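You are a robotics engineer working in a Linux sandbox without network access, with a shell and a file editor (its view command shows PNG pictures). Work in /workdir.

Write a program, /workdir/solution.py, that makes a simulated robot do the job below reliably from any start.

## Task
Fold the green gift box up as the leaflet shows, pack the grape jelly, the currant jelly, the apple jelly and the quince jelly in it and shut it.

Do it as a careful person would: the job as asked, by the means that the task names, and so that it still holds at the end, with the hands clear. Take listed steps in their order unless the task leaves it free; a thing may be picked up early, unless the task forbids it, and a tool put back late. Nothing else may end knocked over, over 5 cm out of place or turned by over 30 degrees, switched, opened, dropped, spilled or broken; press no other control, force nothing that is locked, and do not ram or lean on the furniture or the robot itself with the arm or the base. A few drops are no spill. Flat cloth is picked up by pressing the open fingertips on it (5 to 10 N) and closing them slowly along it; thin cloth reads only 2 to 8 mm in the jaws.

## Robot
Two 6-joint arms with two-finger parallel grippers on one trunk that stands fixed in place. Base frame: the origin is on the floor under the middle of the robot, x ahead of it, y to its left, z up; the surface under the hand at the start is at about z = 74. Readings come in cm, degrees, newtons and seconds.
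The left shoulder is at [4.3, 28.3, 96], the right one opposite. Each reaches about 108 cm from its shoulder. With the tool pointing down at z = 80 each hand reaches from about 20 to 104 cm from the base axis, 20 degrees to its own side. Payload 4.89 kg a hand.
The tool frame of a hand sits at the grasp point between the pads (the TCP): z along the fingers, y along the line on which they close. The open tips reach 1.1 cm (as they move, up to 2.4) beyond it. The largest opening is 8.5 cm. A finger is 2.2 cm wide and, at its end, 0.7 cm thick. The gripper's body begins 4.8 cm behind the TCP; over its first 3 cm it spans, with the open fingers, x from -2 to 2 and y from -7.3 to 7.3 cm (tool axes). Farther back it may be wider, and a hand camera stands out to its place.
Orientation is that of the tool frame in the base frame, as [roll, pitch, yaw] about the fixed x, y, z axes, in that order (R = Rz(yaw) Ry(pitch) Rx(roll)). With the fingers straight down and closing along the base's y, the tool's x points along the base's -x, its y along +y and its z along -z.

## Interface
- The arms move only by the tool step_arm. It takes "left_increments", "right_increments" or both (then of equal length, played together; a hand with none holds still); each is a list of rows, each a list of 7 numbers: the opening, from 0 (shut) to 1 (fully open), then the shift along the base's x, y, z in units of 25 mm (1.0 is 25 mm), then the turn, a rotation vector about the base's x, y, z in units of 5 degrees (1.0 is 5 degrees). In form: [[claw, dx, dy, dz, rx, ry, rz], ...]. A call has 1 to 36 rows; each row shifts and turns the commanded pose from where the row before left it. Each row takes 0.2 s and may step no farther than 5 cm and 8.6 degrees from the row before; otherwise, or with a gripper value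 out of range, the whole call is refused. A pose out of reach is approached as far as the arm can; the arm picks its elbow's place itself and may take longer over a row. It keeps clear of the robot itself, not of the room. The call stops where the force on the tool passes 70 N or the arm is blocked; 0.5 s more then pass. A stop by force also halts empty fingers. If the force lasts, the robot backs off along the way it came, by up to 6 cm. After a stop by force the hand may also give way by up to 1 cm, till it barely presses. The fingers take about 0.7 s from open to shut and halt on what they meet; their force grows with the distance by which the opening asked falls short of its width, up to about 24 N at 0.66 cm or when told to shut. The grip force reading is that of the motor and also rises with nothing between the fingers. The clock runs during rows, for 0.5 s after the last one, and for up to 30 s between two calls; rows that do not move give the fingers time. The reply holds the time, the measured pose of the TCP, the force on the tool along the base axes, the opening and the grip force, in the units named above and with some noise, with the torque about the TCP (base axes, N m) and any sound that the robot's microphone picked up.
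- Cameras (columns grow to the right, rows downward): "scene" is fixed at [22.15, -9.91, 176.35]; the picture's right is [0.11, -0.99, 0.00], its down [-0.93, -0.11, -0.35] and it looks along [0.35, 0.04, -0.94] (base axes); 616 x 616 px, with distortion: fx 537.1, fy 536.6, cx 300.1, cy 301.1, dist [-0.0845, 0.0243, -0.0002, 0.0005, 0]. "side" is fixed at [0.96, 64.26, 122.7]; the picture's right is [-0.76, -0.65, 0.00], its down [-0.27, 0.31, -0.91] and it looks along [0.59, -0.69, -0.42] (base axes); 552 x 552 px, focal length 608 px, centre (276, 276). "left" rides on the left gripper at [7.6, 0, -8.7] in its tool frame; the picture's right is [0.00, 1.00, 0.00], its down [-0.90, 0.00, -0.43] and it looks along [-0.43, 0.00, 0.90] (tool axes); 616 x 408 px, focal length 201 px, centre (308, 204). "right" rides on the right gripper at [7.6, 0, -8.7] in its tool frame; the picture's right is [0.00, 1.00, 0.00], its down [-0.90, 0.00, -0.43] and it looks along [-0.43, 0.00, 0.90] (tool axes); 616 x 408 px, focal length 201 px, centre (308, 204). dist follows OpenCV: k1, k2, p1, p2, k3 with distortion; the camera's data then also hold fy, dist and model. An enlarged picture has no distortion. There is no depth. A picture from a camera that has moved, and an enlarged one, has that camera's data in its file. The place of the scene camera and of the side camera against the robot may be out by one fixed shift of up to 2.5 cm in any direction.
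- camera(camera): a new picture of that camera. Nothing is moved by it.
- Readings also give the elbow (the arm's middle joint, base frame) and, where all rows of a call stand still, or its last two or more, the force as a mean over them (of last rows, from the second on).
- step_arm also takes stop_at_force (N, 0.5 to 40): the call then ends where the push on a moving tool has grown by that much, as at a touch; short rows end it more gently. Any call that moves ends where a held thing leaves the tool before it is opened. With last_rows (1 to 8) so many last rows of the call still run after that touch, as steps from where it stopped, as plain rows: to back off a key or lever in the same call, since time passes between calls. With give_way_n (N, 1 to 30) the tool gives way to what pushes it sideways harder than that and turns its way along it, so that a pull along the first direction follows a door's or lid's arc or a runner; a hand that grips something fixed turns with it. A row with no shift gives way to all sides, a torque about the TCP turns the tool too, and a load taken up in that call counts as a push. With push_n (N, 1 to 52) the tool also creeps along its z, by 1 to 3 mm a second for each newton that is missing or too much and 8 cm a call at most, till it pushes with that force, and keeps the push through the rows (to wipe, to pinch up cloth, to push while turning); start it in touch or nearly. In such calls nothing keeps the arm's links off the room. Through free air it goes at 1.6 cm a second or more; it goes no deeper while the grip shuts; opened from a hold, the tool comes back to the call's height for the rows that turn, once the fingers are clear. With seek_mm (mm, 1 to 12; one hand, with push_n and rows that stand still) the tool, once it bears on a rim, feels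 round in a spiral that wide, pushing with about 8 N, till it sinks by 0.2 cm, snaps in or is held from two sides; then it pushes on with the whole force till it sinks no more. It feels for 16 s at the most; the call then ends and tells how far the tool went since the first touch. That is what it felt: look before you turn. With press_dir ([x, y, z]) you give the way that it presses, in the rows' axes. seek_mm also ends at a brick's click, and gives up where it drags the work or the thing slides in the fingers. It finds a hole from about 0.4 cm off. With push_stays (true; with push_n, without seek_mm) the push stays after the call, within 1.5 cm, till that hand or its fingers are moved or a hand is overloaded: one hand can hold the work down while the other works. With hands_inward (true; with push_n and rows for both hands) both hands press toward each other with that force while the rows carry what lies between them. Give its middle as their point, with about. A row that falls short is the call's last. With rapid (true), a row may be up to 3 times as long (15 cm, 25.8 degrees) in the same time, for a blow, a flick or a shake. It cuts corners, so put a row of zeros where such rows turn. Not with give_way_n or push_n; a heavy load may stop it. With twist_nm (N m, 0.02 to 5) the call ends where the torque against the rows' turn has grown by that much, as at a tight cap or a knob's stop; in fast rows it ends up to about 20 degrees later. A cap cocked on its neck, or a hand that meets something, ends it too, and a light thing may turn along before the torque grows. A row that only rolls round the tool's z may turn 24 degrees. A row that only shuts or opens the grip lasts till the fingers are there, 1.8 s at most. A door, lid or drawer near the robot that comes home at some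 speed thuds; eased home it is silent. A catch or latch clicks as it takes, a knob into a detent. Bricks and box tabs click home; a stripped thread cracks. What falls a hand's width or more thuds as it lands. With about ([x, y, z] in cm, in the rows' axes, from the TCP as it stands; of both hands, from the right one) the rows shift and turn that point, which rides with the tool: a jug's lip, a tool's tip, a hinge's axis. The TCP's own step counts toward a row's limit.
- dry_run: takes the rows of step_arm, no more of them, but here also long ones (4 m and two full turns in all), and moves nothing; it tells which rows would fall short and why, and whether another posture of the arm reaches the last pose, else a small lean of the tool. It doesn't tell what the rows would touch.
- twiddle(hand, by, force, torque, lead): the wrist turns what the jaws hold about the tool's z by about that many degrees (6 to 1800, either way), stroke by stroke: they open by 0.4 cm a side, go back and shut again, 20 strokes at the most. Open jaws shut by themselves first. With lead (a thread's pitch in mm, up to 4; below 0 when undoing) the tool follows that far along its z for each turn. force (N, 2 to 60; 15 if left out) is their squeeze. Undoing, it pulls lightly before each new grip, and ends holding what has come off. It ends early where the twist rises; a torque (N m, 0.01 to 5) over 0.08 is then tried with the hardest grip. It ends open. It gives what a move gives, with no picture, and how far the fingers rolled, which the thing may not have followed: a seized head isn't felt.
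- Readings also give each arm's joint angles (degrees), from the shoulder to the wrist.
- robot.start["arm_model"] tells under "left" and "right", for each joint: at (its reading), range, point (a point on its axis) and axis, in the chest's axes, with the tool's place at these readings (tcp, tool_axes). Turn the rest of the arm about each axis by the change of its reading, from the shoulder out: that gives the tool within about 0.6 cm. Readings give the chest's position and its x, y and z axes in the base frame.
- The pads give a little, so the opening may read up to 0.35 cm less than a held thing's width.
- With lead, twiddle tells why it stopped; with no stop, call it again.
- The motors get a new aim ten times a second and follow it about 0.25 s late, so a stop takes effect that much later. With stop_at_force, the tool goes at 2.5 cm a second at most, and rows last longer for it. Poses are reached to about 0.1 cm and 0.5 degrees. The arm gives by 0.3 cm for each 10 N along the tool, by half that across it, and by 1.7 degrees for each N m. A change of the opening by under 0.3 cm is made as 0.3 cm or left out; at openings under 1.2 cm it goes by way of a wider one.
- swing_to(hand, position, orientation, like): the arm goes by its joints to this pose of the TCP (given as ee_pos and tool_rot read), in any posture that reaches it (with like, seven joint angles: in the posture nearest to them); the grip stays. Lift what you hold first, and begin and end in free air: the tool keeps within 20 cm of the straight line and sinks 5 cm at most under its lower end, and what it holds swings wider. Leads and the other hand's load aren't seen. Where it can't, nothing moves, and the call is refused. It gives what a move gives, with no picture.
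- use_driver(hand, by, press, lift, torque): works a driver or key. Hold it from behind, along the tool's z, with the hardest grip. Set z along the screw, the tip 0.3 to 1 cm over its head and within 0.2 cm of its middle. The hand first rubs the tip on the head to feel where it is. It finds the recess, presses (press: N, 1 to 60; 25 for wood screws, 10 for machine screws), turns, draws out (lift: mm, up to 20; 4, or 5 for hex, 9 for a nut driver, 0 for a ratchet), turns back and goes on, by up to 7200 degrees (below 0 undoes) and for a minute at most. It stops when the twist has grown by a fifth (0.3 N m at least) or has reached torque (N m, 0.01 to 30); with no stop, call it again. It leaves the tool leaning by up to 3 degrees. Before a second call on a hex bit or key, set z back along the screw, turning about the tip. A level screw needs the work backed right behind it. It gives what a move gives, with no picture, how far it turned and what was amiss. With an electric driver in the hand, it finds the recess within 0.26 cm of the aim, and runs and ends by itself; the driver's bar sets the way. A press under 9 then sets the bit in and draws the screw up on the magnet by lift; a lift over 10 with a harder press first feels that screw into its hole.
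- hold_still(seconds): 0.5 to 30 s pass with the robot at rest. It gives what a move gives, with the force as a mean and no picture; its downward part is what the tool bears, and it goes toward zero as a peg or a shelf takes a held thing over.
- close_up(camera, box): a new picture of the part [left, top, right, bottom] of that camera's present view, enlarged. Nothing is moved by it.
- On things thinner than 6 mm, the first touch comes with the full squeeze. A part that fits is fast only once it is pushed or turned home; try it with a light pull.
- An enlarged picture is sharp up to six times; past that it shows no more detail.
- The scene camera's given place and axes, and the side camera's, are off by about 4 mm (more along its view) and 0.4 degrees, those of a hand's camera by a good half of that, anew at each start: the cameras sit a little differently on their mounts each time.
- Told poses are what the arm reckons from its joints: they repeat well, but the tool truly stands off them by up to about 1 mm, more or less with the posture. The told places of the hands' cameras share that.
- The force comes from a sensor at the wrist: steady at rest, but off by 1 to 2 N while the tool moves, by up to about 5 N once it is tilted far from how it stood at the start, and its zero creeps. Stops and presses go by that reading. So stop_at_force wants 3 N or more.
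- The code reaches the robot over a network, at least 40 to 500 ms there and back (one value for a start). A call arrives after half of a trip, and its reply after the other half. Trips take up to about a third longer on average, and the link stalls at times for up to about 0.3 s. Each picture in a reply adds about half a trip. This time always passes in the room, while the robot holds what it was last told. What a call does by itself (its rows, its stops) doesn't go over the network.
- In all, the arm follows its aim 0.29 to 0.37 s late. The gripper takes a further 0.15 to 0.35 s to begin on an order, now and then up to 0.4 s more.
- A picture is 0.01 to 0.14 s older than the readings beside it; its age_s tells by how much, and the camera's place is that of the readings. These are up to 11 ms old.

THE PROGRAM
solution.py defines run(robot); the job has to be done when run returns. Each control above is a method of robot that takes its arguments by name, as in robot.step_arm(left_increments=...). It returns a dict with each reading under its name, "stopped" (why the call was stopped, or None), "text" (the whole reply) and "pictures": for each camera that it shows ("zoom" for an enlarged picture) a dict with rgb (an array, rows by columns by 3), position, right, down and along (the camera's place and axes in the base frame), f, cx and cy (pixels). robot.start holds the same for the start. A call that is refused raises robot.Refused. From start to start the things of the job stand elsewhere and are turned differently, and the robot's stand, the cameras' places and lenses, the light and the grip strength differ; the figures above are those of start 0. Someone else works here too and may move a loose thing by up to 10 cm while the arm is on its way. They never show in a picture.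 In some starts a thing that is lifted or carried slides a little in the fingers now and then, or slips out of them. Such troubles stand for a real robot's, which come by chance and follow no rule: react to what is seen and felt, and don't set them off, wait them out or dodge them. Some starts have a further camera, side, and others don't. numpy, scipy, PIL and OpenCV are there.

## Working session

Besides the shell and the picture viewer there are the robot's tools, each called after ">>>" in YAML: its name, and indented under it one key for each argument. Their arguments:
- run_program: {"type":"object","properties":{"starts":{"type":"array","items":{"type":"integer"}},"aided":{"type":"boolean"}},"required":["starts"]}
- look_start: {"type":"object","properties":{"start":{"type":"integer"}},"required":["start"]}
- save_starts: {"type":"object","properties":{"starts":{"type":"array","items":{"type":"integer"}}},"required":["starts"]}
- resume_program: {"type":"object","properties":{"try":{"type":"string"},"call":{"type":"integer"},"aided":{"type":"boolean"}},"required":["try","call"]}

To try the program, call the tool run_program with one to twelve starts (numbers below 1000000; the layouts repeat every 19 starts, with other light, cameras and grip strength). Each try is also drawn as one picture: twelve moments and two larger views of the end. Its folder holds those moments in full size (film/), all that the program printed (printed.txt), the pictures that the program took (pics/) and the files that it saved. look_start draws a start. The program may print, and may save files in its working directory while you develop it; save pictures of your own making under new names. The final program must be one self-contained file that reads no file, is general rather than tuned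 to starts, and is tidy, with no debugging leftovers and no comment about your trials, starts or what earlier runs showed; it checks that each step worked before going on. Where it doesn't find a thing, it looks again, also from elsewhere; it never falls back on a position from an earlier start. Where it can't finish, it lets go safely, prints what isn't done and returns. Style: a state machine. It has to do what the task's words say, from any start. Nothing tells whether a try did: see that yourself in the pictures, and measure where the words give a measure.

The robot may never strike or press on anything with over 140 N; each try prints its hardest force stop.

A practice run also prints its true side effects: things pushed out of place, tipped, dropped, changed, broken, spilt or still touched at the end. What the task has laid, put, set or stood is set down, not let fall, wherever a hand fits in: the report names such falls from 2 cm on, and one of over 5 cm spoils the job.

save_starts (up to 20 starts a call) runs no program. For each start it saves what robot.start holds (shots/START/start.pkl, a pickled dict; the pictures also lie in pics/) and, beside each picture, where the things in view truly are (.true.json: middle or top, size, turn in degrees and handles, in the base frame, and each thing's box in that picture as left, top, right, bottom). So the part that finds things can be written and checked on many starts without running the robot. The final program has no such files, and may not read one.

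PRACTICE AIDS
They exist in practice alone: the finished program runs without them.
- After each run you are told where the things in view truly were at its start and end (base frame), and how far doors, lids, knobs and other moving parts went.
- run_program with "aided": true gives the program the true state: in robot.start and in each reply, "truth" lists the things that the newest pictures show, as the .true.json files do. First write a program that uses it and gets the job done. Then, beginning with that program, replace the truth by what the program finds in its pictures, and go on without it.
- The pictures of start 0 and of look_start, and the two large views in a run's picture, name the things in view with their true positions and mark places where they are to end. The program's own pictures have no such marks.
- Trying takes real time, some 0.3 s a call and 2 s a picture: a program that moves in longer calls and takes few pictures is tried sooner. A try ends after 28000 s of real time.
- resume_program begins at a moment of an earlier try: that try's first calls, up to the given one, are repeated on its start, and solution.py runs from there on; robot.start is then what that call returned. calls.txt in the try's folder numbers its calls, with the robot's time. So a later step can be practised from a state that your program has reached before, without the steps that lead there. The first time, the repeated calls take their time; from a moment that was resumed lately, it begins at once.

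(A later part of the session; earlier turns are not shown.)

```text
truly, at the start (base frame, cm): green gift box middle [80.3, -7.1, 74.1], turned 178.0 degrees; grape jelly middle [76.3, 20.8, 76.0], turned 51.0 degrees; green gift box inside top [80.3, -7.3, 74.3], turned 178.0 degrees; currant jelly middle [97.8, -37.5, 76.0], turned 59.0 degrees; apple jelly middle [76.8, 27.9, 76.0], turned 178.0 degrees; quince jelly middle [70.6, -43.0, 76.0], turned 42.0 degrees; green gift box right lid wing middle [69.6, -26.6, 74.1], turned to 0.0 degrees (shut 90.0, open 0.0); green gift box right back ear middle [68.9, -16.7, 74.1], turned to 0.0 degrees (shut 90.0, open 0.0); green gift box lid middle [79.8, -26.5, 74.1], turned to 0.0 degrees (shut 90.0, open 0.0); green gift box right side middle [69.1, -6.8, 74.1], turned to -0.0 degrees (shut 90.0, open 0.0); green gift box back wall middle [80.1, -17.1, 74.1], turned to -0.0 degrees (shut 90.0, open 0.0); green gift box lid flap middle [79.5, -35.5, 74.1], turned to 0.0 degrees (shut 90.0, open 0.0); green gift box right front ear middle [69.4, 3.2, 74.1], turned to -0.0 degrees (shut 90.0, open 0.0); green gift box left lid wing middle [89.9, -27.2, 74.1], turned to 0.0 degrees (shut 90.0, open 0.0); yellow round brick middle [69.5, -55.7, 75.2], turned -86.0 degrees; black two-by-four brick middle [63.3, -57.2, 75.2], turned 93.0 degrees
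truly, at the end (base frame, cm): green gift box middle [80.3, -7.1, 74.1], turned 178.0 degrees; grape jelly middle [83.8, -5.2, 76.3], turned 5.0 degrees; green gift box inside top [80.3, -7.3, 74.3], turned 178.0 degrees; currant jelly middle [83.8, -10.7, 76.3], turned -47.0 degrees; apple jelly middle [77.1, -5.0, 76.3], turned 87.0 degrees; quince jelly middle [76.9, -10.6, 76.3], turned -50.0 degrees; green gift box right lid wing middle [69.6, -26.6, 74.2], turned to 0.0 degrees (shut 90.0, open 0.0); green gift box lid flap middle [79.5, -35.5, 74.1], turned to 0.0 degrees (shut 90.0, open 0.0); green gift box lid middle [79.8, -26.5, 74.2], turned to -0.0 degrees (shut 90.0, open 0.0); green gift box inner wall middle [80.8, 8.6, 74.2], turned to -0.0 degrees (shut 90.0, open 0.0); green gift box right front ear middle [69.4, 3.2, 74.2], turned to 0.0 degrees (shut 90.0, open 0.0); green gift box right back ear middle [68.9, -16.7, 74.2], turned to 0.0 degrees (shut 90.0, open 0.0); green gift box wall top middle [80.7, 5.7, 74.2], turned to -0.0 degrees (shut 90.0, open 0.0); yellow round brick middle [69.5, -55.7, 75.2], turned -86.0 degrees; green gift box back wall middle [80.1, -17.1, 74.1], turned to 0.0 degrees (shut 90.0, open 0.0); green gift box front wall middle [80.6, 2.9, 74.2], turned to 0.0 degrees (shut 90.0, open 0.0)
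truly, parts that move: green gift box right lid wing turns from 90 (shut) to 0 (open) degrees: 0 at the start, 0 to 0 on the way, 0 at the end; green gift box right back ear turns from 90 (shut) to 0 (open) degrees: 0 at the start, 0 to 0 on the way, 0 at the end; green gift box lid turns from 90 (shut) to 0 (open) degrees: 0 at the start, 0 to 0 on the way, -0 at the end; green gift box right side turns from 90 (shut) to 0 (open) degrees: -0 at the start, -0 to -0 on the way, 0 at the end; green gift box back wall turns from 90 (shut) to 0 (open) degrees: -0 at the start, -0 to -0 on the way, 0 at the end; green gift box lid flap turns from 90 (shut) to 0 (open) degrees: 0 at the start, 0 to 0 on the way, 0 at the end; green gift box right front ear turns from 90 (shut) to 0 (open) degrees: -0 at the start, -0 to -0 on the way, 0 at the end; green gift box left lid wing turns from 90 (shut) to 0 (open) degrees: 0 at the start, 0 to 0 on the way, 0 at the end
The box is folded, packed and shut.

start 66: the program ran to its end; ended at 150 s after 83 calls; force stops 0; side effects: none; picture: runs/037_start66/film.png
truly, at the start (base frame, cm): green gift box middle [74.7, -4.5, 74.1], turned -177.0 degrees; grape jelly middle [65.4, 17.2, 76.0], turned 47.0 degrees; green gift box inside top [74.7, -4.7, 74.3], turned -177.0 degrees; currant jelly middle [86.7, -45.0, 76.0], turned -155.0 degrees; apple jelly middle [78.8, 20.2, 76.0], turned 85.0 degrees; quince jelly middle [82.5, -37.7, 76.0], turned 5.0 degrees; green gift box inner wall middle [74.0, 11.2, 74.1], turned to -0.0 degrees (shut 90.0, open 0.0); green gift box right front ear middle [63.1, 5.0, 74.1], turned to -0.0 degrees (shut 90.0, open 0.0); green gift box wall top middle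 [74.2, 8.4, 74.1], turned to -0.0 degrees (shut 90.0, open 0.0); green gift box front wall middle [74.3, 5.5, 74.1], turned to -0.0 degrees (shut 90.0, open 0.0); green gift box lid flap middle [76.0, -32.9, 74.1], turned to 0.0 degrees (shut 90.0, open 0.0); green gift box right side middle [63.5, -5.0, 74.1], turned to -0.0 degrees (shut 90.0, open 0.0); green gift box right lid wing middle [65.5, -24.7, 74.1], turned to 0.0 degrees (shut 90.0, open 0.0); green gift box lid middle [75.6, -23.9, 74.1], turned to 0.0 degrees (shut 90.0, open 0.0); green gift box left front ear middle [85.5, 6.0, 74.1], turned to -0.0 degrees (shut 90.0, open 0.0); green gift box right back ear middle [64.0, -14.9, 74.1], turned to 0.0 degrees (shut 90.0, open 0.0)
truly, at the end (base frame, cm): green gift box middle [74.7, -4.5, 74.1], turned -177.0 degrees; grape jelly middle [78.1, -2.5, 76.3], turned -40.0 degrees; green gift box inside top [74.7, -4.7, 74.3], turned -177.0 degrees; currant jelly middle [78.4, -7.8, 76.3], turned 124.0 degrees; apple jelly middle [71.3, -2.8, 76.3], turned -3.0 degrees; quince jelly middle [71.5, -8.3, 76.3], turned -81.0 degrees; green gift box lid flap middle [76.0, -32.9, 74.1], turned to 0.0 degrees (shut 90.0, open 0.0); green gift box right lid wing middle [65.5, -24.7, 74.2], turned to 0.0 degrees (shut 90.0, open 0.0); green gift box lid middle [75.6, -23.9, 74.2], turned to -0.0 degrees (shut 90.0, open 0.0); green gift box inner wall middle [74.0, 11.2, 74.2], turned to -0.0 degrees (shut 90.0, open 0.0); green gift box wall top middle [74.2, 8.4, 74.2], turned to -0.0 degrees (shut 90.0, open 0.0); green gift box left lid wing middle [85.8, -23.8, 74.2], turned to 0.0 degrees (shut 90.0, open 0.0); green gift box right back ear middle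 [64.0, -14.9, 74.2], turned to 0.0 degrees (shut 90.0, open 0.0); green gift box back wall middle [75.2, -14.5, 74.1], turned to 0.0 degrees (shut 90.0, open 0.0); green gift box front wall middle [74.3, 5.5, 74.2], turned to 0.0 degrees (shut 90.0, open 0.0); green gift box right front ear middle [63.1, 5.0, 74.2], turned to 0.0 degrees (shut 90.0, open 0.0)
truly, parts that move: green gift box inner wall turns from 90 (shut) to 0 (open) degrees: -0 at the start, -0 to -0 on the way, -0 at the end; green gift box right front ear turns from 90 (shut) to 0 (open) degrees: -0 at the start, -0 to -0 on the way, 0 at the end; green gift box wall top turns from 90 (shut) to 0 (open) degrees: -0 at the start, -0 to -0 on the way, -0 at the end; green gift box front wall turns from 90 (shut) to 0 (open) degrees: -0 at the start, -0 to -0 on the way, 0 at the end; green gift box lid flap turns from 90 (shut) to 0 (open) degrees: 0 at the start, 0 to 0 on the way, 0 at the end; green gift box right side turns from 90 (shut) to 0 (open) degrees: -0 at the start, -0 to -0 on the way, 0 at the end; green gift box right lid wing turns from 90 (shut) to 0 (open) degrees: 0 at the start, 0 to 0 on the way, 0 at the end; green gift box lid turns from 90 (shut) to 0 (open) degrees: 0 at the start, 0 to 0 on the way, -0 at the end
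The box is folded, packed and shut.

start 68: the program ran to its end; ended at 191 s after 96 calls; force stops 0; side effects: none; picture: runs/037_start68/film.png
truly, at the start (base frame, cm): green gift box middle [69.6, 3.4, 74.1], turned -156.0 degrees; grape jelly middle [84.3, 20.6, 76.0], turned -94.0 degrees; green gift box inside top [69.7, 3.2, 74.3], turned -156.0 degrees; currant jelly middle [67.0, -33.1, 76.0], turned 123.0 degrees; apple jelly middle [87.1, 29.7, 76.0], turned 98.0 degrees; quince jelly middle [87.2, -39.0, 76.0], turned 101.0 degrees; green gift box inner wall middle [63.1, 17.7, 74.1], turned to -0.0 degrees (shut 90.0, open 0.0); green gift box wall top middle [64.3, 15.1, 74.1], turned to -0.0 degrees (shut 90.0, open 0.0); green gift box front wall middle [65.5, 12.5, 74.1], turned to -0.0 degrees (shut 90.0, open 0.0); green gift box right lid wing middle [68.6, -18.8, 74.1], turned to 0.0 degrees (shut 90.0, open 0.0); green gift box right front ear middle [55.3, 7.9, 74.1], turned to -0.0 degrees (shut 90.0, open 0.0); green gift box left front ear middle [75.7, 17.1, 74.1], turned to -0.0 degrees (shut 90.0, open 0.0); yellow round brick middle [64.6, -50.6, 75.2], turned -86.0 degrees; black two-by-four brick middle [58.3, -52.1, 75.2], turned 93.0 degrees; green gift box lid flap middle [81.4, -22.5, 74.1], turned to 0.0 degrees (shut 90.0, open 0.0); red two-by-four building plate middle [71.3, -51.9, 74.5], turned -90.0 degrees
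truly, at the end (base frame, cm): green gift box middle [69.6, 3.4, 74.1], turned -156.0 degrees; grape jelly middle [72.0, 6.5, 76.3], turned -160.0 degrees; green gift box inside top [69.7, 3.2, 74.3], turned -156.0 degrees; currant jelly middle [74.2, 1.5, 76.3], turned 58.0 degrees; apple jelly middle [65.4, 4.5, 76.3], turned -65.0 degrees; quince jelly middle [68.1, -1.2, 76.3], turned -145.0 degrees; green gift box right lid wing middle [68.6, -18.8, 74.2], turned to -0.0 degrees (shut 90.0, open 0.0); green gift box lid flap middle [81.4, -22.5, 74.1], turned to 0.0 degrees (shut 90.0, open 0.0); green gift box lid middle [77.7, -14.3, 74.2], turned to -0.0 degrees (shut 90.0, open 0.0); green gift box inner wall middle [63.1, 17.7, 74.2], turned to -0.0 degrees (shut 90.0, open 0.0); green gift box right back ear middle [63.5, -10.3, 74.2], turned to 0.0 degrees (shut 90.0, open 0.0); green gift box left front ear middle [75.7, 17.1, 74.2], turned to 0.0 degrees (shut 90.0, open 0.0); green gift box wall top middle [64.3, 15.1, 74.2], turned to -0.0 degrees (shut 90.0, open 0.0); green gift box back wall middle [73.7, -5.7, 74.2], turned to 0.0 degrees (shut 90.0, open 0.0); green gift box front wall middle [65.5, 12.5, 74.2], turned to 0.0 degrees (shut 90.0, open 0.0); green gift box left lid wing middle [87.0, -10.4, 74.2], turned to -0.0 degrees (shut 90.0, open 0.0)
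truly, parts that move: green gift box inner wall turns from 90 (shut) to 0 (open) degrees: -0 at the start, -0 to -0 on the way, -0 at the end; green gift box wall top turns from 90 (shut) to 0 (open) degrees: -0 at the start, -0 to -0 on the way, -0 at the end; green gift box front wall turns from 90 (shut) to 0 (open) degrees: -0 at the start, -0 to -0 on the way, 0 at the end; green gift box right lid wing turns from 90 (shut) to 0 (open) degrees: 0 at the start, 0 to 0 on the way, -0 at the end; green gift box right front ear turns from 90 (shut) to 0 (open) degrees: -0 at the start, -0 to -0 on the way, 0 at the end; green gift box left front ear turns from 90 (shut) to 0 (open) degrees: -0 at the start, -0 to -0 on the way, 0 at the end; green gift box lid flap turns from 90 (shut) to 0 (open) degrees: 0 at the start, 0 to 0 on the way, 0 at the end; green gift box right back ear turns from 90 (shut) to 0 (open) degrees: 0 at the start, 0 to 0 on the way, 0 at the end
pack the apple jelly: the move was stopped: stopped in row 3 (left hand): the held thing left the tool; the commanded pose is now the measured one
The box is folded, packed and shut.

start 69: the program ran to its end; ended at 180 s after 115 calls; force stops 0; side effects: none; picture: runs/037_start69/film.png
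truly, at the start (base frame, cm): green gift box middle [74.2, -6.1, 74.1], turned 8.0 degrees; grape jelly middle [81.2, 25.9, 76.0], turned -105.0 degrees; green gift box inside top [74.2, -6.0, 74.3], turned 8.0 degrees; currant jelly middle [68.2, -37.3, 76.0], turned -137.0 degrees; apple jelly middle [88.8, 22.6, 76.0], turned -45.0 degrees; quince jelly middle [87.4, -46.5, 76.0], turned -60.0 degrees; green gift box left lid wing middle [61.4, 12.0, 74.1], turned to 0.0 degrees (shut 90.0, open 0.0); green gift box lid flap middle [70.2, 22.0, 74.1], turned to 0.0 degrees (shut 90.0, open 0.0); green gift box lid middle [71.5, 13.1, 74.1], turned to 0.0 degrees (shut 90.0, open 0.0); green gift box left front ear middle [64.5, -17.6, 74.1], turned to -0.0 degrees (shut 90.0, open 0.0); green gift box left back ear middle [61.7, 2.1, 74.1], turned to 0.0 degrees (shut 90.0, open 0.0); green gift box back wall middle [72.8, 3.8, 74.1], turned to -0.0 degrees (shut 90.0, open 0.0); green gift box left side middle [63.1, -7.7, 74.1], turned to -0.0 degrees (shut 90.0, open 0.0); green gift box right lid wing middle [81.5, 14.8, 74.1], turned to 0.0 degrees (shut 90.0, open 0.0); green gift box inner wall middle [76.4, -21.7, 74.1], turned to -0.0 degrees (shut 90.0, open 0.0); green gift box wall top middle [76.0, -18.9, 74.1], turned to -0.0 degrees (shut 90.0, open 0.0)
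truly, at the end (base frame, cm): green gift box middle [74.2, -6.1, 74.2], turned 8.0 degrees; grape jelly middle [81.2, 25.9, 76.0], turned -105.0 degrees; green gift box inside top [74.2, -6.0, 74.3], turned 8.0 degrees; currant jelly middle [68.2, -37.3, 76.0], turned -137.0 degrees; apple jelly middle [88.8, 22.6, 76.0], turned -45.0 degrees; quince jelly middle [87.4, -46.5, 76.0], turned -60.0 degrees; green gift box lid flap middle [70.2, 22.0, 74.1], turned to 0.0 degrees (shut 90.0, open 0.0); green gift box lid middle [71.5, 13.1, 74.1], turned to -0.0 degrees (shut 90.0, open 0.0); green gift box left lid wing middle [61.4, 12.0, 74.1], turned to -0.0 degrees (shut 90.0, open 0.0); green gift box right lid wing middle [81.5, 14.8, 74.1], turned to 0.0 degrees (shut 90.0, open 0.0); green gift box inner wall middle [76.4, -21.7, 74.1], turned to 0.0 degrees (shut 90.0, open 0.0); green gift box wall top middle [76.0, -18.9, 74.1], turned to 0.0 degrees (shut 90.0, open 0.0); green gift box left front ear middle [64.5, -17.6, 74.2], turned to -0.0 degrees (shut 90.0, open 0.0); green gift box back wall middle [72.8, 3.8, 74.2], turned to -0.0 degrees (shut 90.0, open 0.0); green gift box front wall middle [75.6, -16.0, 74.1], turned to -0.0 degrees (shut 90.0, open 0.0); yellow round brick middle [74.5, -55.7, 75.2], turned -86.0 degrees
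truly, parts that move: green gift box left lid wing turns from 90 (shut) to 0 (open) degrees: 0 at the start, 0 to 0 on the way, -0 at the end; green gift box lid flap turns from 90 (shut) to 0 (open) degrees: 0 at the start, 0 to 0 on the way, 0 at the end; green gift box lid turns from 90 (shut) to 0 (open) degrees: 0 at the start, 0 to 0 on the way, -0 at the end; green gift box left front ear turns from 90 (shut) to 0 (open) degrees: -0 at the start, -0 to -0 on the way, -0 at the end; green gift box left back ear turns from 90 (shut) to 0 (open) degrees: 0 at the start, 0 to 0 on the way, 0 at the end; green gift box back wall turns from 90 (shut) to 0 (open) degrees: -0 at the start, -0 to -0 on the way, -0 at the end; green gift box left side turns from 90 (shut) to 0 (open) degrees: -0 at the start, -0 to -0 on the way, 0 at the end; green gift box right lid wing turns from 90 (shut) to 0 (open) degrees: 0 at the start, 0 to 0 on the way, 0 at the end
pack the grape jelly: the grape jelly is not to be seen
pack the grape jelly: the grape jelly is not to be seen
pack the grape jelly: the grape jelly is not to be seen
pack the grape jelly: the grape jelly is not to be seen
pack the grape jelly: the grape jelly is not to be seen
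pack the grape jelly: the grape jelly is not to be seen
Not done: pack the grape jelly, pack the currant jelly, pack the apple jelly, pack the quince jelly, check the contents

start 70: the program ran to its end; ended at 144 s after 83 calls; force stops 0; side effects: none; picture: runs/037_start70/film.png
truly, at the start (base frame, cm): green gift box middle [73.9, 6.4, 74.1], turned 164.0 degrees; grape jelly middle [78.5, 40.7, 76.0], turned 93.0 degrees; green gift box inside top [73.8, 6.2, 74.3], turned 164.0 degrees; currant jelly middle [94.4, -14.8, 76.0], turned -67.0 degrees; apple jelly middle [84.5, 39.7, 76.0], turned 88.0 degrees; quince jelly middle [84.7, -21.4, 76.0], turned 123.0 degrees; green gift box right front ear middle [65.8, 19.1, 74.1], turned to -0.0 degrees (shut 90.0, open 0.0); green gift box right side middle [63.1, 9.5, 74.1], turned to -0.0 degrees (shut 90.0, open 0.0); green gift box inner wall middle [78.1, 21.5, 74.1], turned to -0.0 degrees (shut 90.0, open 0.0); green gift box wall top middle [77.4, 18.8, 74.1], turned to -0.0 degrees (shut 90.0, open 0.0); green gift box front wall middle [76.6, 16.0, 74.1], turned to -0.0 degrees (shut 90.0, open 0.0); green gift box right back ear middle [60.4, -0.1, 74.1], turned to 0.0 degrees (shut 90.0, open 0.0); white two-by-three building plate middle [63.3, -51.3, 74.5], turned -92.0 degrees; black two-by-four brick middle [63.3, -42.1, 75.2], turned 93.0 degrees; green gift box left front ear middle [87.4, 13.0, 74.1], turned to -0.0 degrees (shut 90.0, open 0.0); green gift box back wall middle [71.2, -3.2, 74.1], turned to -0.0 degrees (shut 90.0, open 0.0)
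truly, at the end (base frame, cm): green gift box middle [73.9, 6.4, 74.1], turned 164.0 degrees; grape jelly middle [77.9, 7.3, 76.3], turned -12.0 degrees; green gift box inside top [73.8, 6.2, 74.3], turned 164.0 degrees; currant jelly middle [76.5, 2.4, 76.3], turned -173.0 degrees; apple jelly middle [71.3, 9.2, 76.3], turned -17.0 degrees; quince jelly middle [69.8, 4.1, 76.3], turned 17.0 degrees; green gift box lid flap middle [66.2, -20.9, 74.1], turned to 0.0 degrees (shut 90.0, open 0.0); green gift box lid middle [68.6, -12.3, 74.2], turned to -0.0 degrees (shut 90.0, open 0.0); green gift box left lid wing middle [78.3, -15.3, 74.2], turned to 0.0 degrees (shut 90.0, open 0.0); green gift box inner wall middle [78.1, 21.5, 74.2], turned to -0.0 degrees (shut 90.0, open 0.0); green gift box right front ear middle [65.8, 19.1, 74.2], turned to 0.0 degrees (shut 90.0, open 0.0); green gift box right lid wing middle [58.8, -9.8, 74.2], turned to 0.0 degrees (shut 90.0, open 0.0); green gift box wall top middle [77.4, 18.8, 74.2], turned to -0.0 degrees (shut 90.0, open 0.0); yellow round brick middle [69.6, -40.6, 75.2], turned -86.0 degrees; green gift box back wall middle [71.2, -3.2, 74.1], turned to 0.0 degrees (shut 90.0, open 0.0); green gift box front wall middle [76.6, 16.0, 74.2], turned to 0.0 degrees (shut 90.0, open 0.0)
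truly, parts that move: green gift box right front ear turns from 90 (shut) to 0 (open) degrees: -0 at the start, -0 to -0 on the way, 0 at the end; green gift box right side turns from 90 (shut) to 0 (open) degrees: -0 at the start, -0 to -0 on the way, 0 at the end; green gift box inner wall turns from 90 (shut) to 0 (open) degrees: -0 at the start, -0 to -0 on the way, -0 at the end; green gift box wall top turns from 90 (shut) to 0 (open) degrees: -0 at the start, -0 to -0 on the way, -0 at the end; green gift box front wall turns from 90 (shut) to 0 (open) degrees: -0 at the start, -0 to -0 on the way, 0 at the end; green gift box right back ear turns from 90 (shut) to 0 (open) degrees: 0 at the start, 0 to 0 on the way, 0 at the end; green gift box left front ear turns from 90 (shut) to 0 (open) degrees: -0 at the start, -0 to -0 on the way, -0 at the end; green gift box back wall turns from 90 (shut) to 0 (open) degrees: -0 at the start, -0 to -0 on the way, 0 at the end
The box is folded, packed and shut.

start 71: the program ran to its end; ended at 150 s after 83 calls; force stops 0; side effects: none; picture: runs/037_start71/film.png
truly, at the start (base frame, cm): green gift box middle [67.3, 1.4, 74.1], turned -150.0 degrees; grape jelly middle [53.6, 31.1, 76.0], turned 54.0 degrees; green gift box inside top [67.4, 1.2, 74.3], turned -150.0 degrees; currant jelly middle [57.2, -17.7, 76.0], turned -27.0 degrees; apple jelly middle [71.0, 36.5, 76.0], turned 157.0 degrees; quince jelly middle [73.8, -28.8, 76.0], turned -175.0 degrees; green gift box right back ear middle [62.5, -12.8, 74.1], turned to 0.0 degrees (shut 90.0, open 0.0); green gift box right lid wing middle [68.3, -20.8, 74.1], turned to 0.0 degrees (shut 90.0, open 0.0); green gift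 box right side middle [57.6, -4.2, 74.1], turned to -0.0 degrees (shut 90.0, open 0.0); yellow round brick middle [59.5, -40.7, 75.2], turned -86.0 degrees; black two-by-four brick middle [53.3, -42.2, 75.2], turned 93.0 degrees; green gift box back wall middle [72.3, -7.3, 74.1], turned to -0.0 degrees (shut 90.0, open 0.0); green gift box right front ear middle [52.6, 4.4, 74.1], turned to -0.0 degrees (shut 90.0, open 0.0); green gift box inner wall middle [59.4, 15.0, 74.1], turned to -0.0 degrees (shut 90.0, open 0.0); green gift box lid middle [77.0, -15.5, 74.1], turned to 0.0 degrees (shut 90.0, open 0.0); red two-by-four building plate middle [66.3, -42.0, 74.5], turned -90.0 degrees
truly, at the end (base frame, cm): green gift box middle [67.3, 1.4, 74.1], turned -150.0 degrees; grape jelly middle [69.2, 4.8, 76.3], turned -5.0 degrees; green gift box inside top [67.4, 1.2, 74.3], turned -150.0 degrees; currant jelly middle [71.9, -0.3, 76.3], turned -87.0 degrees; apple jelly middle [63.5, 1.3, 76.3], turned -83.0 degrees; quince jelly middle [66.2, -3.3, 76.3], turned -55.0 degrees; green gift box right lid wing middle [68.3, -20.8, 74.2], turned to 0.0 degrees (shut 90.0, open 0.0); yellow round brick middle [59.5, -40.7, 75.2], turned -86.0 degrees; green gift box right back ear middle [62.5, -12.8, 74.2], turned to 0.0 degrees (shut 90.0, open 0.0); green gift box lid flap middle [81.5, -23.3, 74.1], turned to 0.0 degrees (shut 90.0, open 0.0); green gift box left front ear middle [72.0, 15.6, 74.2], turned to 0.0 degrees (shut 90.0, open 0.0); green gift box lid middle [77.0, -15.5, 74.2], turned to -0.0 degrees (shut 90.0, open 0.0); red two-by-four building plate middle [66.3, -42.0, 74.5], turned -90.0 degrees; green gift box inner wall middle [59.4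, 15.0, 74.2], turned to -0.0 degrees (shut 90.0, open 0.0); green gift box wall top middle [60.8, 12.5, 74.2], turned to -0.0 degrees (shut 90.0, open 0.0); black two-by-four brick middle [53.3, -42.2, 75.2], turned 93.0 degrees
truly, parts that move: green gift box right back ear turns from 90 (shut) to 0 (open) degrees: 0 at the start, 0 to 0 on the way, 0 at the end; green gift box right lid wing turns from 90 (shut) to 0 (open) degrees: 0 at the start, 0 to 0 on the way, 0 at the end; green gift box right side turns from 90 (shut) to 0 (open) degrees: -0 at the start, -0 to -0 on the way, 0 at the end; green gift box back wall turns from 90 (shut) to 0 (open) degrees: -0 at the start, -0 to -0 on the way, 0 at the end; green gift box right front ear turns from 90 (shut) to 0 (open) degrees: -0 at the start, -0 to -0 on the way, 0 at the end; green gift box inner wall turns from 90 (shut) to 0 (open) degrees: -0 at the start, -0 to -0 on the way, -0 at the end; green gift box lid turns from 90 (shut) to 0 (open) degrees: 0 at the start, 0 to 0 on the way, -0 at the end; green gift box wall top turns from 90 (shut) to 0 (open) degrees: -0 at the start, -0 to -0 on the way, -0 at the end
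The box is folded, packed and shut.

start 72: the program ran to its end; ended at 159 s after 85 calls; force stops 0; side effects: none; picture: runs/037_start72/film.png
truly, at the start (base frame, cm): green gift box middle [65.7, -13.9, 74.1], turned 24.0 degrees; grape jelly middle [57.8, 28.6, 76.0], turned -150.0 degrees; green gift box inside top [65.7, -13.7, 74.3], turned 24.0 degrees; currant jelly middle [76.3, -45.3, 76.0], turned -115.0 degrees; apple jelly middle [72.3, 27.8, 76.0], turned -179.0 degrees; quince jelly middle [67.6, -37.9, 76.0], turned -158.0 degrees; green gift box lid flap middle [54.4, 12.2, 74.1], turned to 0.0 degrees (shut 90.0, open 0.0); green gift box right lid wing middle [67.1, 8.3, 74.1], turned to 0.0 degrees (shut 90.0, open 0.0); green gift box lid middle [58.0, 3.9, 74.1], turned to 0.0 degrees (shut 90.0, open 0.0); green gift box left lid wing middle [48.5, 0.1, 74.1], turned to 0.0 degrees (shut 90.0, open 0.0); green gift box right back ear middle [72.0, -0.3, 74.1], turned to 0.0 degrees (shut 90.0, open 0.0); green gift box back wall middle [61.7, -4.7, 74.1], turned to -0.0 degrees (shut 90.0, open 0.0); green gift box inner wall middle [72.0, -28.3, 74.1], turned to -0.0 degrees (shut 90.0, open 0.0); green gift box left front ear middle [59.5, -27.5, 74.1], turned to -0.0 degrees (shut 90.0, open 0.0); green gift box wall top middle [70.9, -25.7, 74.1], turned to -0.0 degrees (shut 90.0, open 0.0); green gift box left back ear middle [51.5, -9.3, 74.1], turned to 0.0 degrees (shut 90.0, open 0.0)
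truly, at the end (base frame, cm): green gift box middle [65.7, -13.9, 74.1], turned 24.0 degrees; grape jelly middle [67.3, -9.3, 76.3], turned -36.0 degrees; green gift box inside top [65.7, -13.7, 74.3], turned 24.0 degrees; currant jelly middle [69.6, -14.2, 76.3], turned 7.0 degrees; apple jelly middle [61.2, -11.8, 76.3], turned -65.0 degrees; quince jelly middle [63.4, -17.1, 76.3], turned -45.0 degrees; green gift box right lid wing middle [67.1, 8.3, 74.2], turned to 0.0 degrees (shut 90.0, open 0.0); yellow round brick middle [59.5, -55.7, 75.2], turned -86.0 degrees; green gift box lid flap middle [54.4, 12.2, 74.1], turned to 0.0 degrees (shut 90.0, open 0.0); red two-by-four building plate middle [66.3, -57.0, 74.5], turned -90.0 degrees; green gift box inner wall middle [72.0, -28.3, 74.2], turned to -0.0 degrees (shut 90.0, open 0.0); green gift box left front ear middle [59.5, -27.5, 74.2], turned to 0.0 degrees (shut 90.0, open 0.0); green gift box wall top middle [70.9, -25.7, 74.2], turned to -0.0 degrees (shut 90.0, open 0.0); green gift box lid middle [58.0, 3.9, 74.2], turned to -0.0 degrees (shut 90.0, open 0.0); black two-by-four brick middle [53.3, -57.2, 75.2], turned 93.0 degrees; green gift box front wall middle [69.7, -23.0, 74.2], turned to 0.0 degrees (shut 90.0, open 0.0)
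truly, parts that move: green gift box lid flap turns from 90 (shut) to 0 (open) degrees: 0 at the start, 0 to 0 on the way, 0 at the end; green gift box right lid wing turns from 90 (shut) to 0 (open) degrees: 0 at the start, 0 to 0 on the way, 0 at the end; green gift box lid turns from 90 (shut) to 0 (open) degrees: 0 at the start, 0 to 0 on the way, -0 at the end; green gift box left lid wing turns from 90 (shut) to 0 (open) degrees: 0 at the start, 0 to 0 on the way, 0 at the end; green gift box right back ear turns from 90 (shut) to 0 (open) degrees: 0 at the start, 0 to 0 on the way, 0 at the end; green gift box back wall turns from 90 (shut) to 0 (open) degrees: -0 at the start, -0 to -0 on the way, 0 at the end; green gift box inner wall turns from 90 (shut) to 0 (open) degrees: -0 at the start, -0 to -0 on the way, -0 at the end; green gift box left front ear turns from 90 (shut) to 0 (open) degrees: -0 at the start, -0 to -0 on the way, 0 at the end
The box is folded, packed and shut.

start 73: the program ran to its end; ended at 153 s after 83 calls; force stops 0; side effects: none; picture: runs/037_start73/film.png
truly, at the start (base frame, cm): green gift box middle [69.9, 5.2, 74.1], turned -149.0 degrees; grape jelly middle [62.6, 25.8, 76.0], turned -147.0 degrees; green gift box inside top [70.0, 5.0, 74.3], turned -149.0 degrees; currant jelly middle [69.0, -34.5, 76.0], turned 5.0 degrees; apple jelly middle [72.2, 31.1, 76.0], turned 30.0 degrees; quince jelly middle [92.0, -27.2, 76.0], turned -84.0 degrees; green gift box right lid wing middle [71.3, -17.0, 74.1], turned to 0.0 degrees (shut 90.0, open 0.0); green gift box right back ear middle [65.3, -9.1, 74.1], turned to 0.0 degrees (shut 90.0, open 0.0); green gift box lid middle [79.8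, -11.5, 74.1], turned to 0.0 degrees (shut 90.0, open 0.0); green gift box lid flap middle [84.4, -19.2, 74.1], turned to 0.0 degrees (shut 90.0, open 0.0); green gift box back wall middle [75.0, -3.4, 74.1], turned to -0.0 degrees (shut 90.0, open 0.0); green gift box right side middle [60.2, -0.6, 74.1], turned to -0.0 degrees (shut 90.0, open 0.0); green gift box inner wall middle [61.8, 18.7, 74.1], turned to -0.0 degrees (shut 90.0, open 0.0); green gift box wall top middle [63.3, 16.2, 74.1], turned to -0.0 degrees (shut 90.0, open 0.0); yellow round brick middle [64.5, -50.7, 75.2], turned -86.0 degrees; green gift box front wall middle [64.8, 13.8, 74.1], turned to -0.0 degrees (shut 90.0, open 0.0)
truly, at the end (base frame, cm): green gift box middle [69.9, 5.2, 74.1], turned -149.0 degrees; grape jelly middle [71.8, 8.6, 76.3], turned 154.0 degrees; green gift box inside top [70.0, 5.0, 74.3], turned -149.0 degrees; currant jelly middle [74.7, 3.8, 76.3], turned -53.0 degrees; apple jelly middle [66.0, 5.2, 76.3], turned 152.0 degrees; quince jelly middle [68.7, 0.5, 76.3], turned 38.0 degrees; green gift box right lid wing middle [71.3, -17.0, 74.2], turned to 0.0 degrees (shut 90.0, open 0.0); green gift box left front ear middle [74.4, 19.5, 74.2], turned to 0.0 degrees (shut 90.0, open 0.0); green gift box right back ear middle [65.3, -9.1, 74.2], turned to 0.0 degrees (shut 90.0, open 0.0); green gift box lid flap middle [84.4, -19.2, 74.1], turned to 0.0 degrees (shut 90.0, open 0.0); green gift box lid middle [79.8, -11.5, 74.2], turned to -0.0 degrees (shut 90.0, open 0.0); green gift box inner wall middle [61.8, 18.7, 74.2], turned to -0.0 degrees (shut 90.0, open 0.0); green gift box wall top middle [63.3, 16.2, 74.2], turned to -0.0 degrees (shut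 90.0, open 0.0); green gift box front wall middle [64.8, 13.8, 74.2], turned to 0.0 degrees (shut 90.0, open 0.0); green gift box back wall middle [75.0, -3.4, 74.1], turned to 0.0 degrees (shut 90.0, open 0.0); green gift box left side middle [79.5, 10.9, 74.2], turned to 0.0 degrees (shut 90.0, open 0.0)
truly, parts that move: green gift box right lid wing turns from 90 (shut) to 0 (open) degrees: 0 at the start, 0 to 0 on the way, 0 at the end; green gift box right back ear turns from 90 (shut) to 0 (open) degrees: 0 at the start, 0 to 0 on the way, 0 at the end; green gift box lid turns from 90 (shut) to 0 (open) degrees: 0 at the start, 0 to 0 on the way, -0 at the end; green gift box lid flap turns from 90 (shut) to 0 (open) degrees: 0 at the start, 0 to 0 on the way, 0 at the end; green gift box back wall turns from 90 (shut) to 0 (open) degrees: -0 at the start, -0 to -0 on the way, 0 at the end; green gift box right side turns from 90 (shut) to 0 (open) degrees: -0 at the start, -0 to -0 on the way, 0 at the end; green gift box inner wall turns from 90 (shut) to 0 (open) degrees: -0 at the start, -0 to -0 on the way, -0 at the end; green gift box wall top turns from 90 (shut) to 0 (open) degrees: -0 at the start, -0 to -0 on the way, -0 at the end
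The box is folded, packed and shut.

start 75: the program ran to its end; ended at 157 s after 83 calls; force stops 0; side effects: none; picture: runs/037_start75/film.png
truly, at the start (base frame, cm): green gift box middle [72.9, -10.2, 74.1], turned 48.0 degrees; grape jelly middle [57.2, 24.2, 76.0], turned 24.0 degrees; green gift box inside top [72.8, -10.1, 74.3], turned 48.0 degrees; currant jelly middle [58.4, -41.7, 76.0], turned 116.0 degrees; apple jelly middle [75.4, 17.8, 76.0], turned -57.0 degrees; quince jelly middle [88.2, -51.5, 76.0], turned -115.0 degrees; green gift box left front ear middle [72.8, -25.2, 74.1], turned to -0.0 degrees (shut 90.0, open 0.0); green gift box lid flap middle [51.9, 8.9, 74.1], turned to 0.0 degrees (shut 90.0, open 0.0); green gift box lid middle [58.5, 2.8, 74.1], turned to -0.0 degrees (shut 90.0, open 0.0); green gift box left side middle [65.4, -18.5, 74.1], turned to 0.0 degrees (shut 90.0, open 0.0); green gift box right lid wing middle [65.1, 10.6, 74.1], turned to 0.0 degrees (shut 90.0, open 0.0); green gift box left lid wing middle [51.5, -4.5, 74.1], turned to 0.0 degrees (shut 90.0, open 0.0); green gift box back wall middle [65.5, -3.5, 74.1], turned to -0.0 degrees (shut 90.0, open 0.0); yellow round brick middle [64.6, -60.6, 75.2], turned -86.0 degrees; green gift box right back ear middle [73.1, 4.8, 74.1], turned to 0.0 degrees (shut 90.0, open 0.0); black two-by-four brick middle [58.3, -62.1, 75.2], turned 93.0 degrees
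truly, at the end (base frame, cm): green gift box middle [72.9, -10.2, 74.1], turned 48.0 degrees; grape jelly middle [72.5, -5.3, 76.3], turned 162.0 degrees; green gift box inside top [72.8, -10.1, 74.3], turned 48.0 degrees; currant jelly middle [76.5, -9.0, 76.3], turned -106.0 degrees; apple jelly middle [67.8, -10.3, 76.3], turned 81.0 degrees; quince jelly middle [72.3, -14.3, 76.3], turned -157.0 degrees; green gift box right lid wing middle [65.1, 10.6, 74.2], turned to 0.0 degrees (shut 90.0, open 0.0); green gift box left front ear middle [72.8, -25.2, 74.2], turned to 0.0 degrees (shut 90.0, open 0.0); green gift box right back ear middle [73.1, 4.8, 74.2], turned to 0.0 degrees (shut 90.0, open 0.0); green gift box left side middle [65.4, -18.5, 74.2], turned to 0.0 degrees (shut 90.0, open 0.0); green gift box lid middle [58.5, 2.8, 74.2], turned to -0.0 degrees (shut 90.0, open 0.0); green gift box lid flap middle [51.9, 8.9, 74.1], turned to 0.0 degrees (shut 90.0, open 0.0); yellow round brick middle [64.6, -60.6, 75.2], turned -86.0 degrees; green gift box inner wall middle [84.6, -20.8, 74.2], turned to -0.0 degrees (shut 90.0, open 0.0); green gift box wall top middle [82.4, -18.9, 74.2], turned to -0.0 degrees (shut 90.0, open 0.0); red two-by-four building plate middle [71.3, -61.9, 74.5], turned -90.0 degrees
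truly, parts that move: green gift box left front ear turns from 90 (shut) to 0 (open) degrees: -0 at the start, -0 to -0 on the way, 0 at the end; green gift box lid flap turns from 90 (shut) to 0 (open) degrees: 0 at the start, 0 to 0 on the way, 0 at the end; green gift box lid turns from 90 (shut) to 0 (open) degrees: -0 at the start, -0 to -0 on the way, -0 at the end; green gift box left side turns from 90 (shut) to 0 (open) degrees: 0 at the start, 0 to 0 on the way, 0 at the end; green gift box right lid wing turns from 90 (shut) to 0 (open) degrees: 0 at the start, 0 to 0 on the way, 0 at the end; green gift box left lid wing turns from 90 (shut) to 0 (open) degrees: 0 at the start, 0 to 0 on the way, -0 at the end; green gift box back wall turns from 90 (shut) to 0 (open) degrees: -0 at the start, -0 to -0 on the way, 0 at the end; green gift box right back ear turns from 90 (shut) to 0 (open) degrees: 0 at the start, 0 to 0 on the way, 0 at the end
The box is folded, packed and shut.
```

```bash
cd /workdir && ls && ls runs | tail -30 && python dev/sum.py 037 | cut -c1-220 | head -120
```

```text
all.png
dev
log.txt
pics
runs
shots
solution.py
start0
034_start26
034_start29
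034_start30
034_start32
034_start34
034_start35
034_start36
035_start0
035_start21
035_start9
036_start38
036_start42
036_start44
036_start46
036_start48
036_start50
036_start55
036_start56
037_start58
037_start60
037_start62
037_start64
037_start66
037_start68
037_start69
037_start70
037_start71
037_start72
037_start73
037_start75
#58 L1 call 83 t=157.9 real 204 qmin 0.88 tabs 0 OK 
#60 L3 call 83 t=169.7 real 220 qmin 0.94 tabs 0 OK 
#62 L5 call 83 t=155.6 real 209 qmin 0.95 tabs 0 OK 
#64 L7 call 83 t=157.4 real 209 qmin 0.94 tabs 0 OK 
#66 L9 call 83 t=149.6 real 192 qmin 0.93 tabs 0 OK 
#68 L11 call 96 t=190.6 real 246 qmin 0.95 tabs 0 OK 
    pack the apple jelly: the move was stopped: stopped in row 3 (left hand): the held thing left the tool; the commanded pose is now the measured one
    pack apple jelly: moved in hand apple [-0.32 0.66 -1.19] 90 4.03
#69 L12 call 115 t=180.3 real 229 qmin 0.96 tabs 0 NOT DONE 
    pack the grape jelly: the grape jelly is not to be seen
    pack the grape jelly: the grape jelly is not to be seen
    pack the grape jelly: the grape jelly is not to be seen
    pack the grape jelly: the grape jelly is not to be seen
    pack the grape jelly: the grape jelly is not to be seen
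    pack the grape jelly: the grape jelly is not to be seen
    Not done: pack the grape jelly, pack the currant jelly, pack the apple jelly, pack the quince jelly, check the contents
#70 L13 call 83 t=144.1 real 196 qmin 0.93 tabs 0 OK 
#71 L14 call 83 t=150.3 real 199 qmin 0.82 tabs 0 OK 
#72 L15 call 85 t=159.2 real 204 qmin 0.94 tabs 0 OK 
    pack currant jelly: moved 30 currant jelly [76.3, -45.3, 76.0] [74.8, -38.3, 76.0] 0
#73 L16 call 83 t=153.0 real 206 qmin 0.85 tabs 0 OK 
#75 L18 call 83 t=156.6 real 212 qmin 0.82 tabs 0 OK 
```

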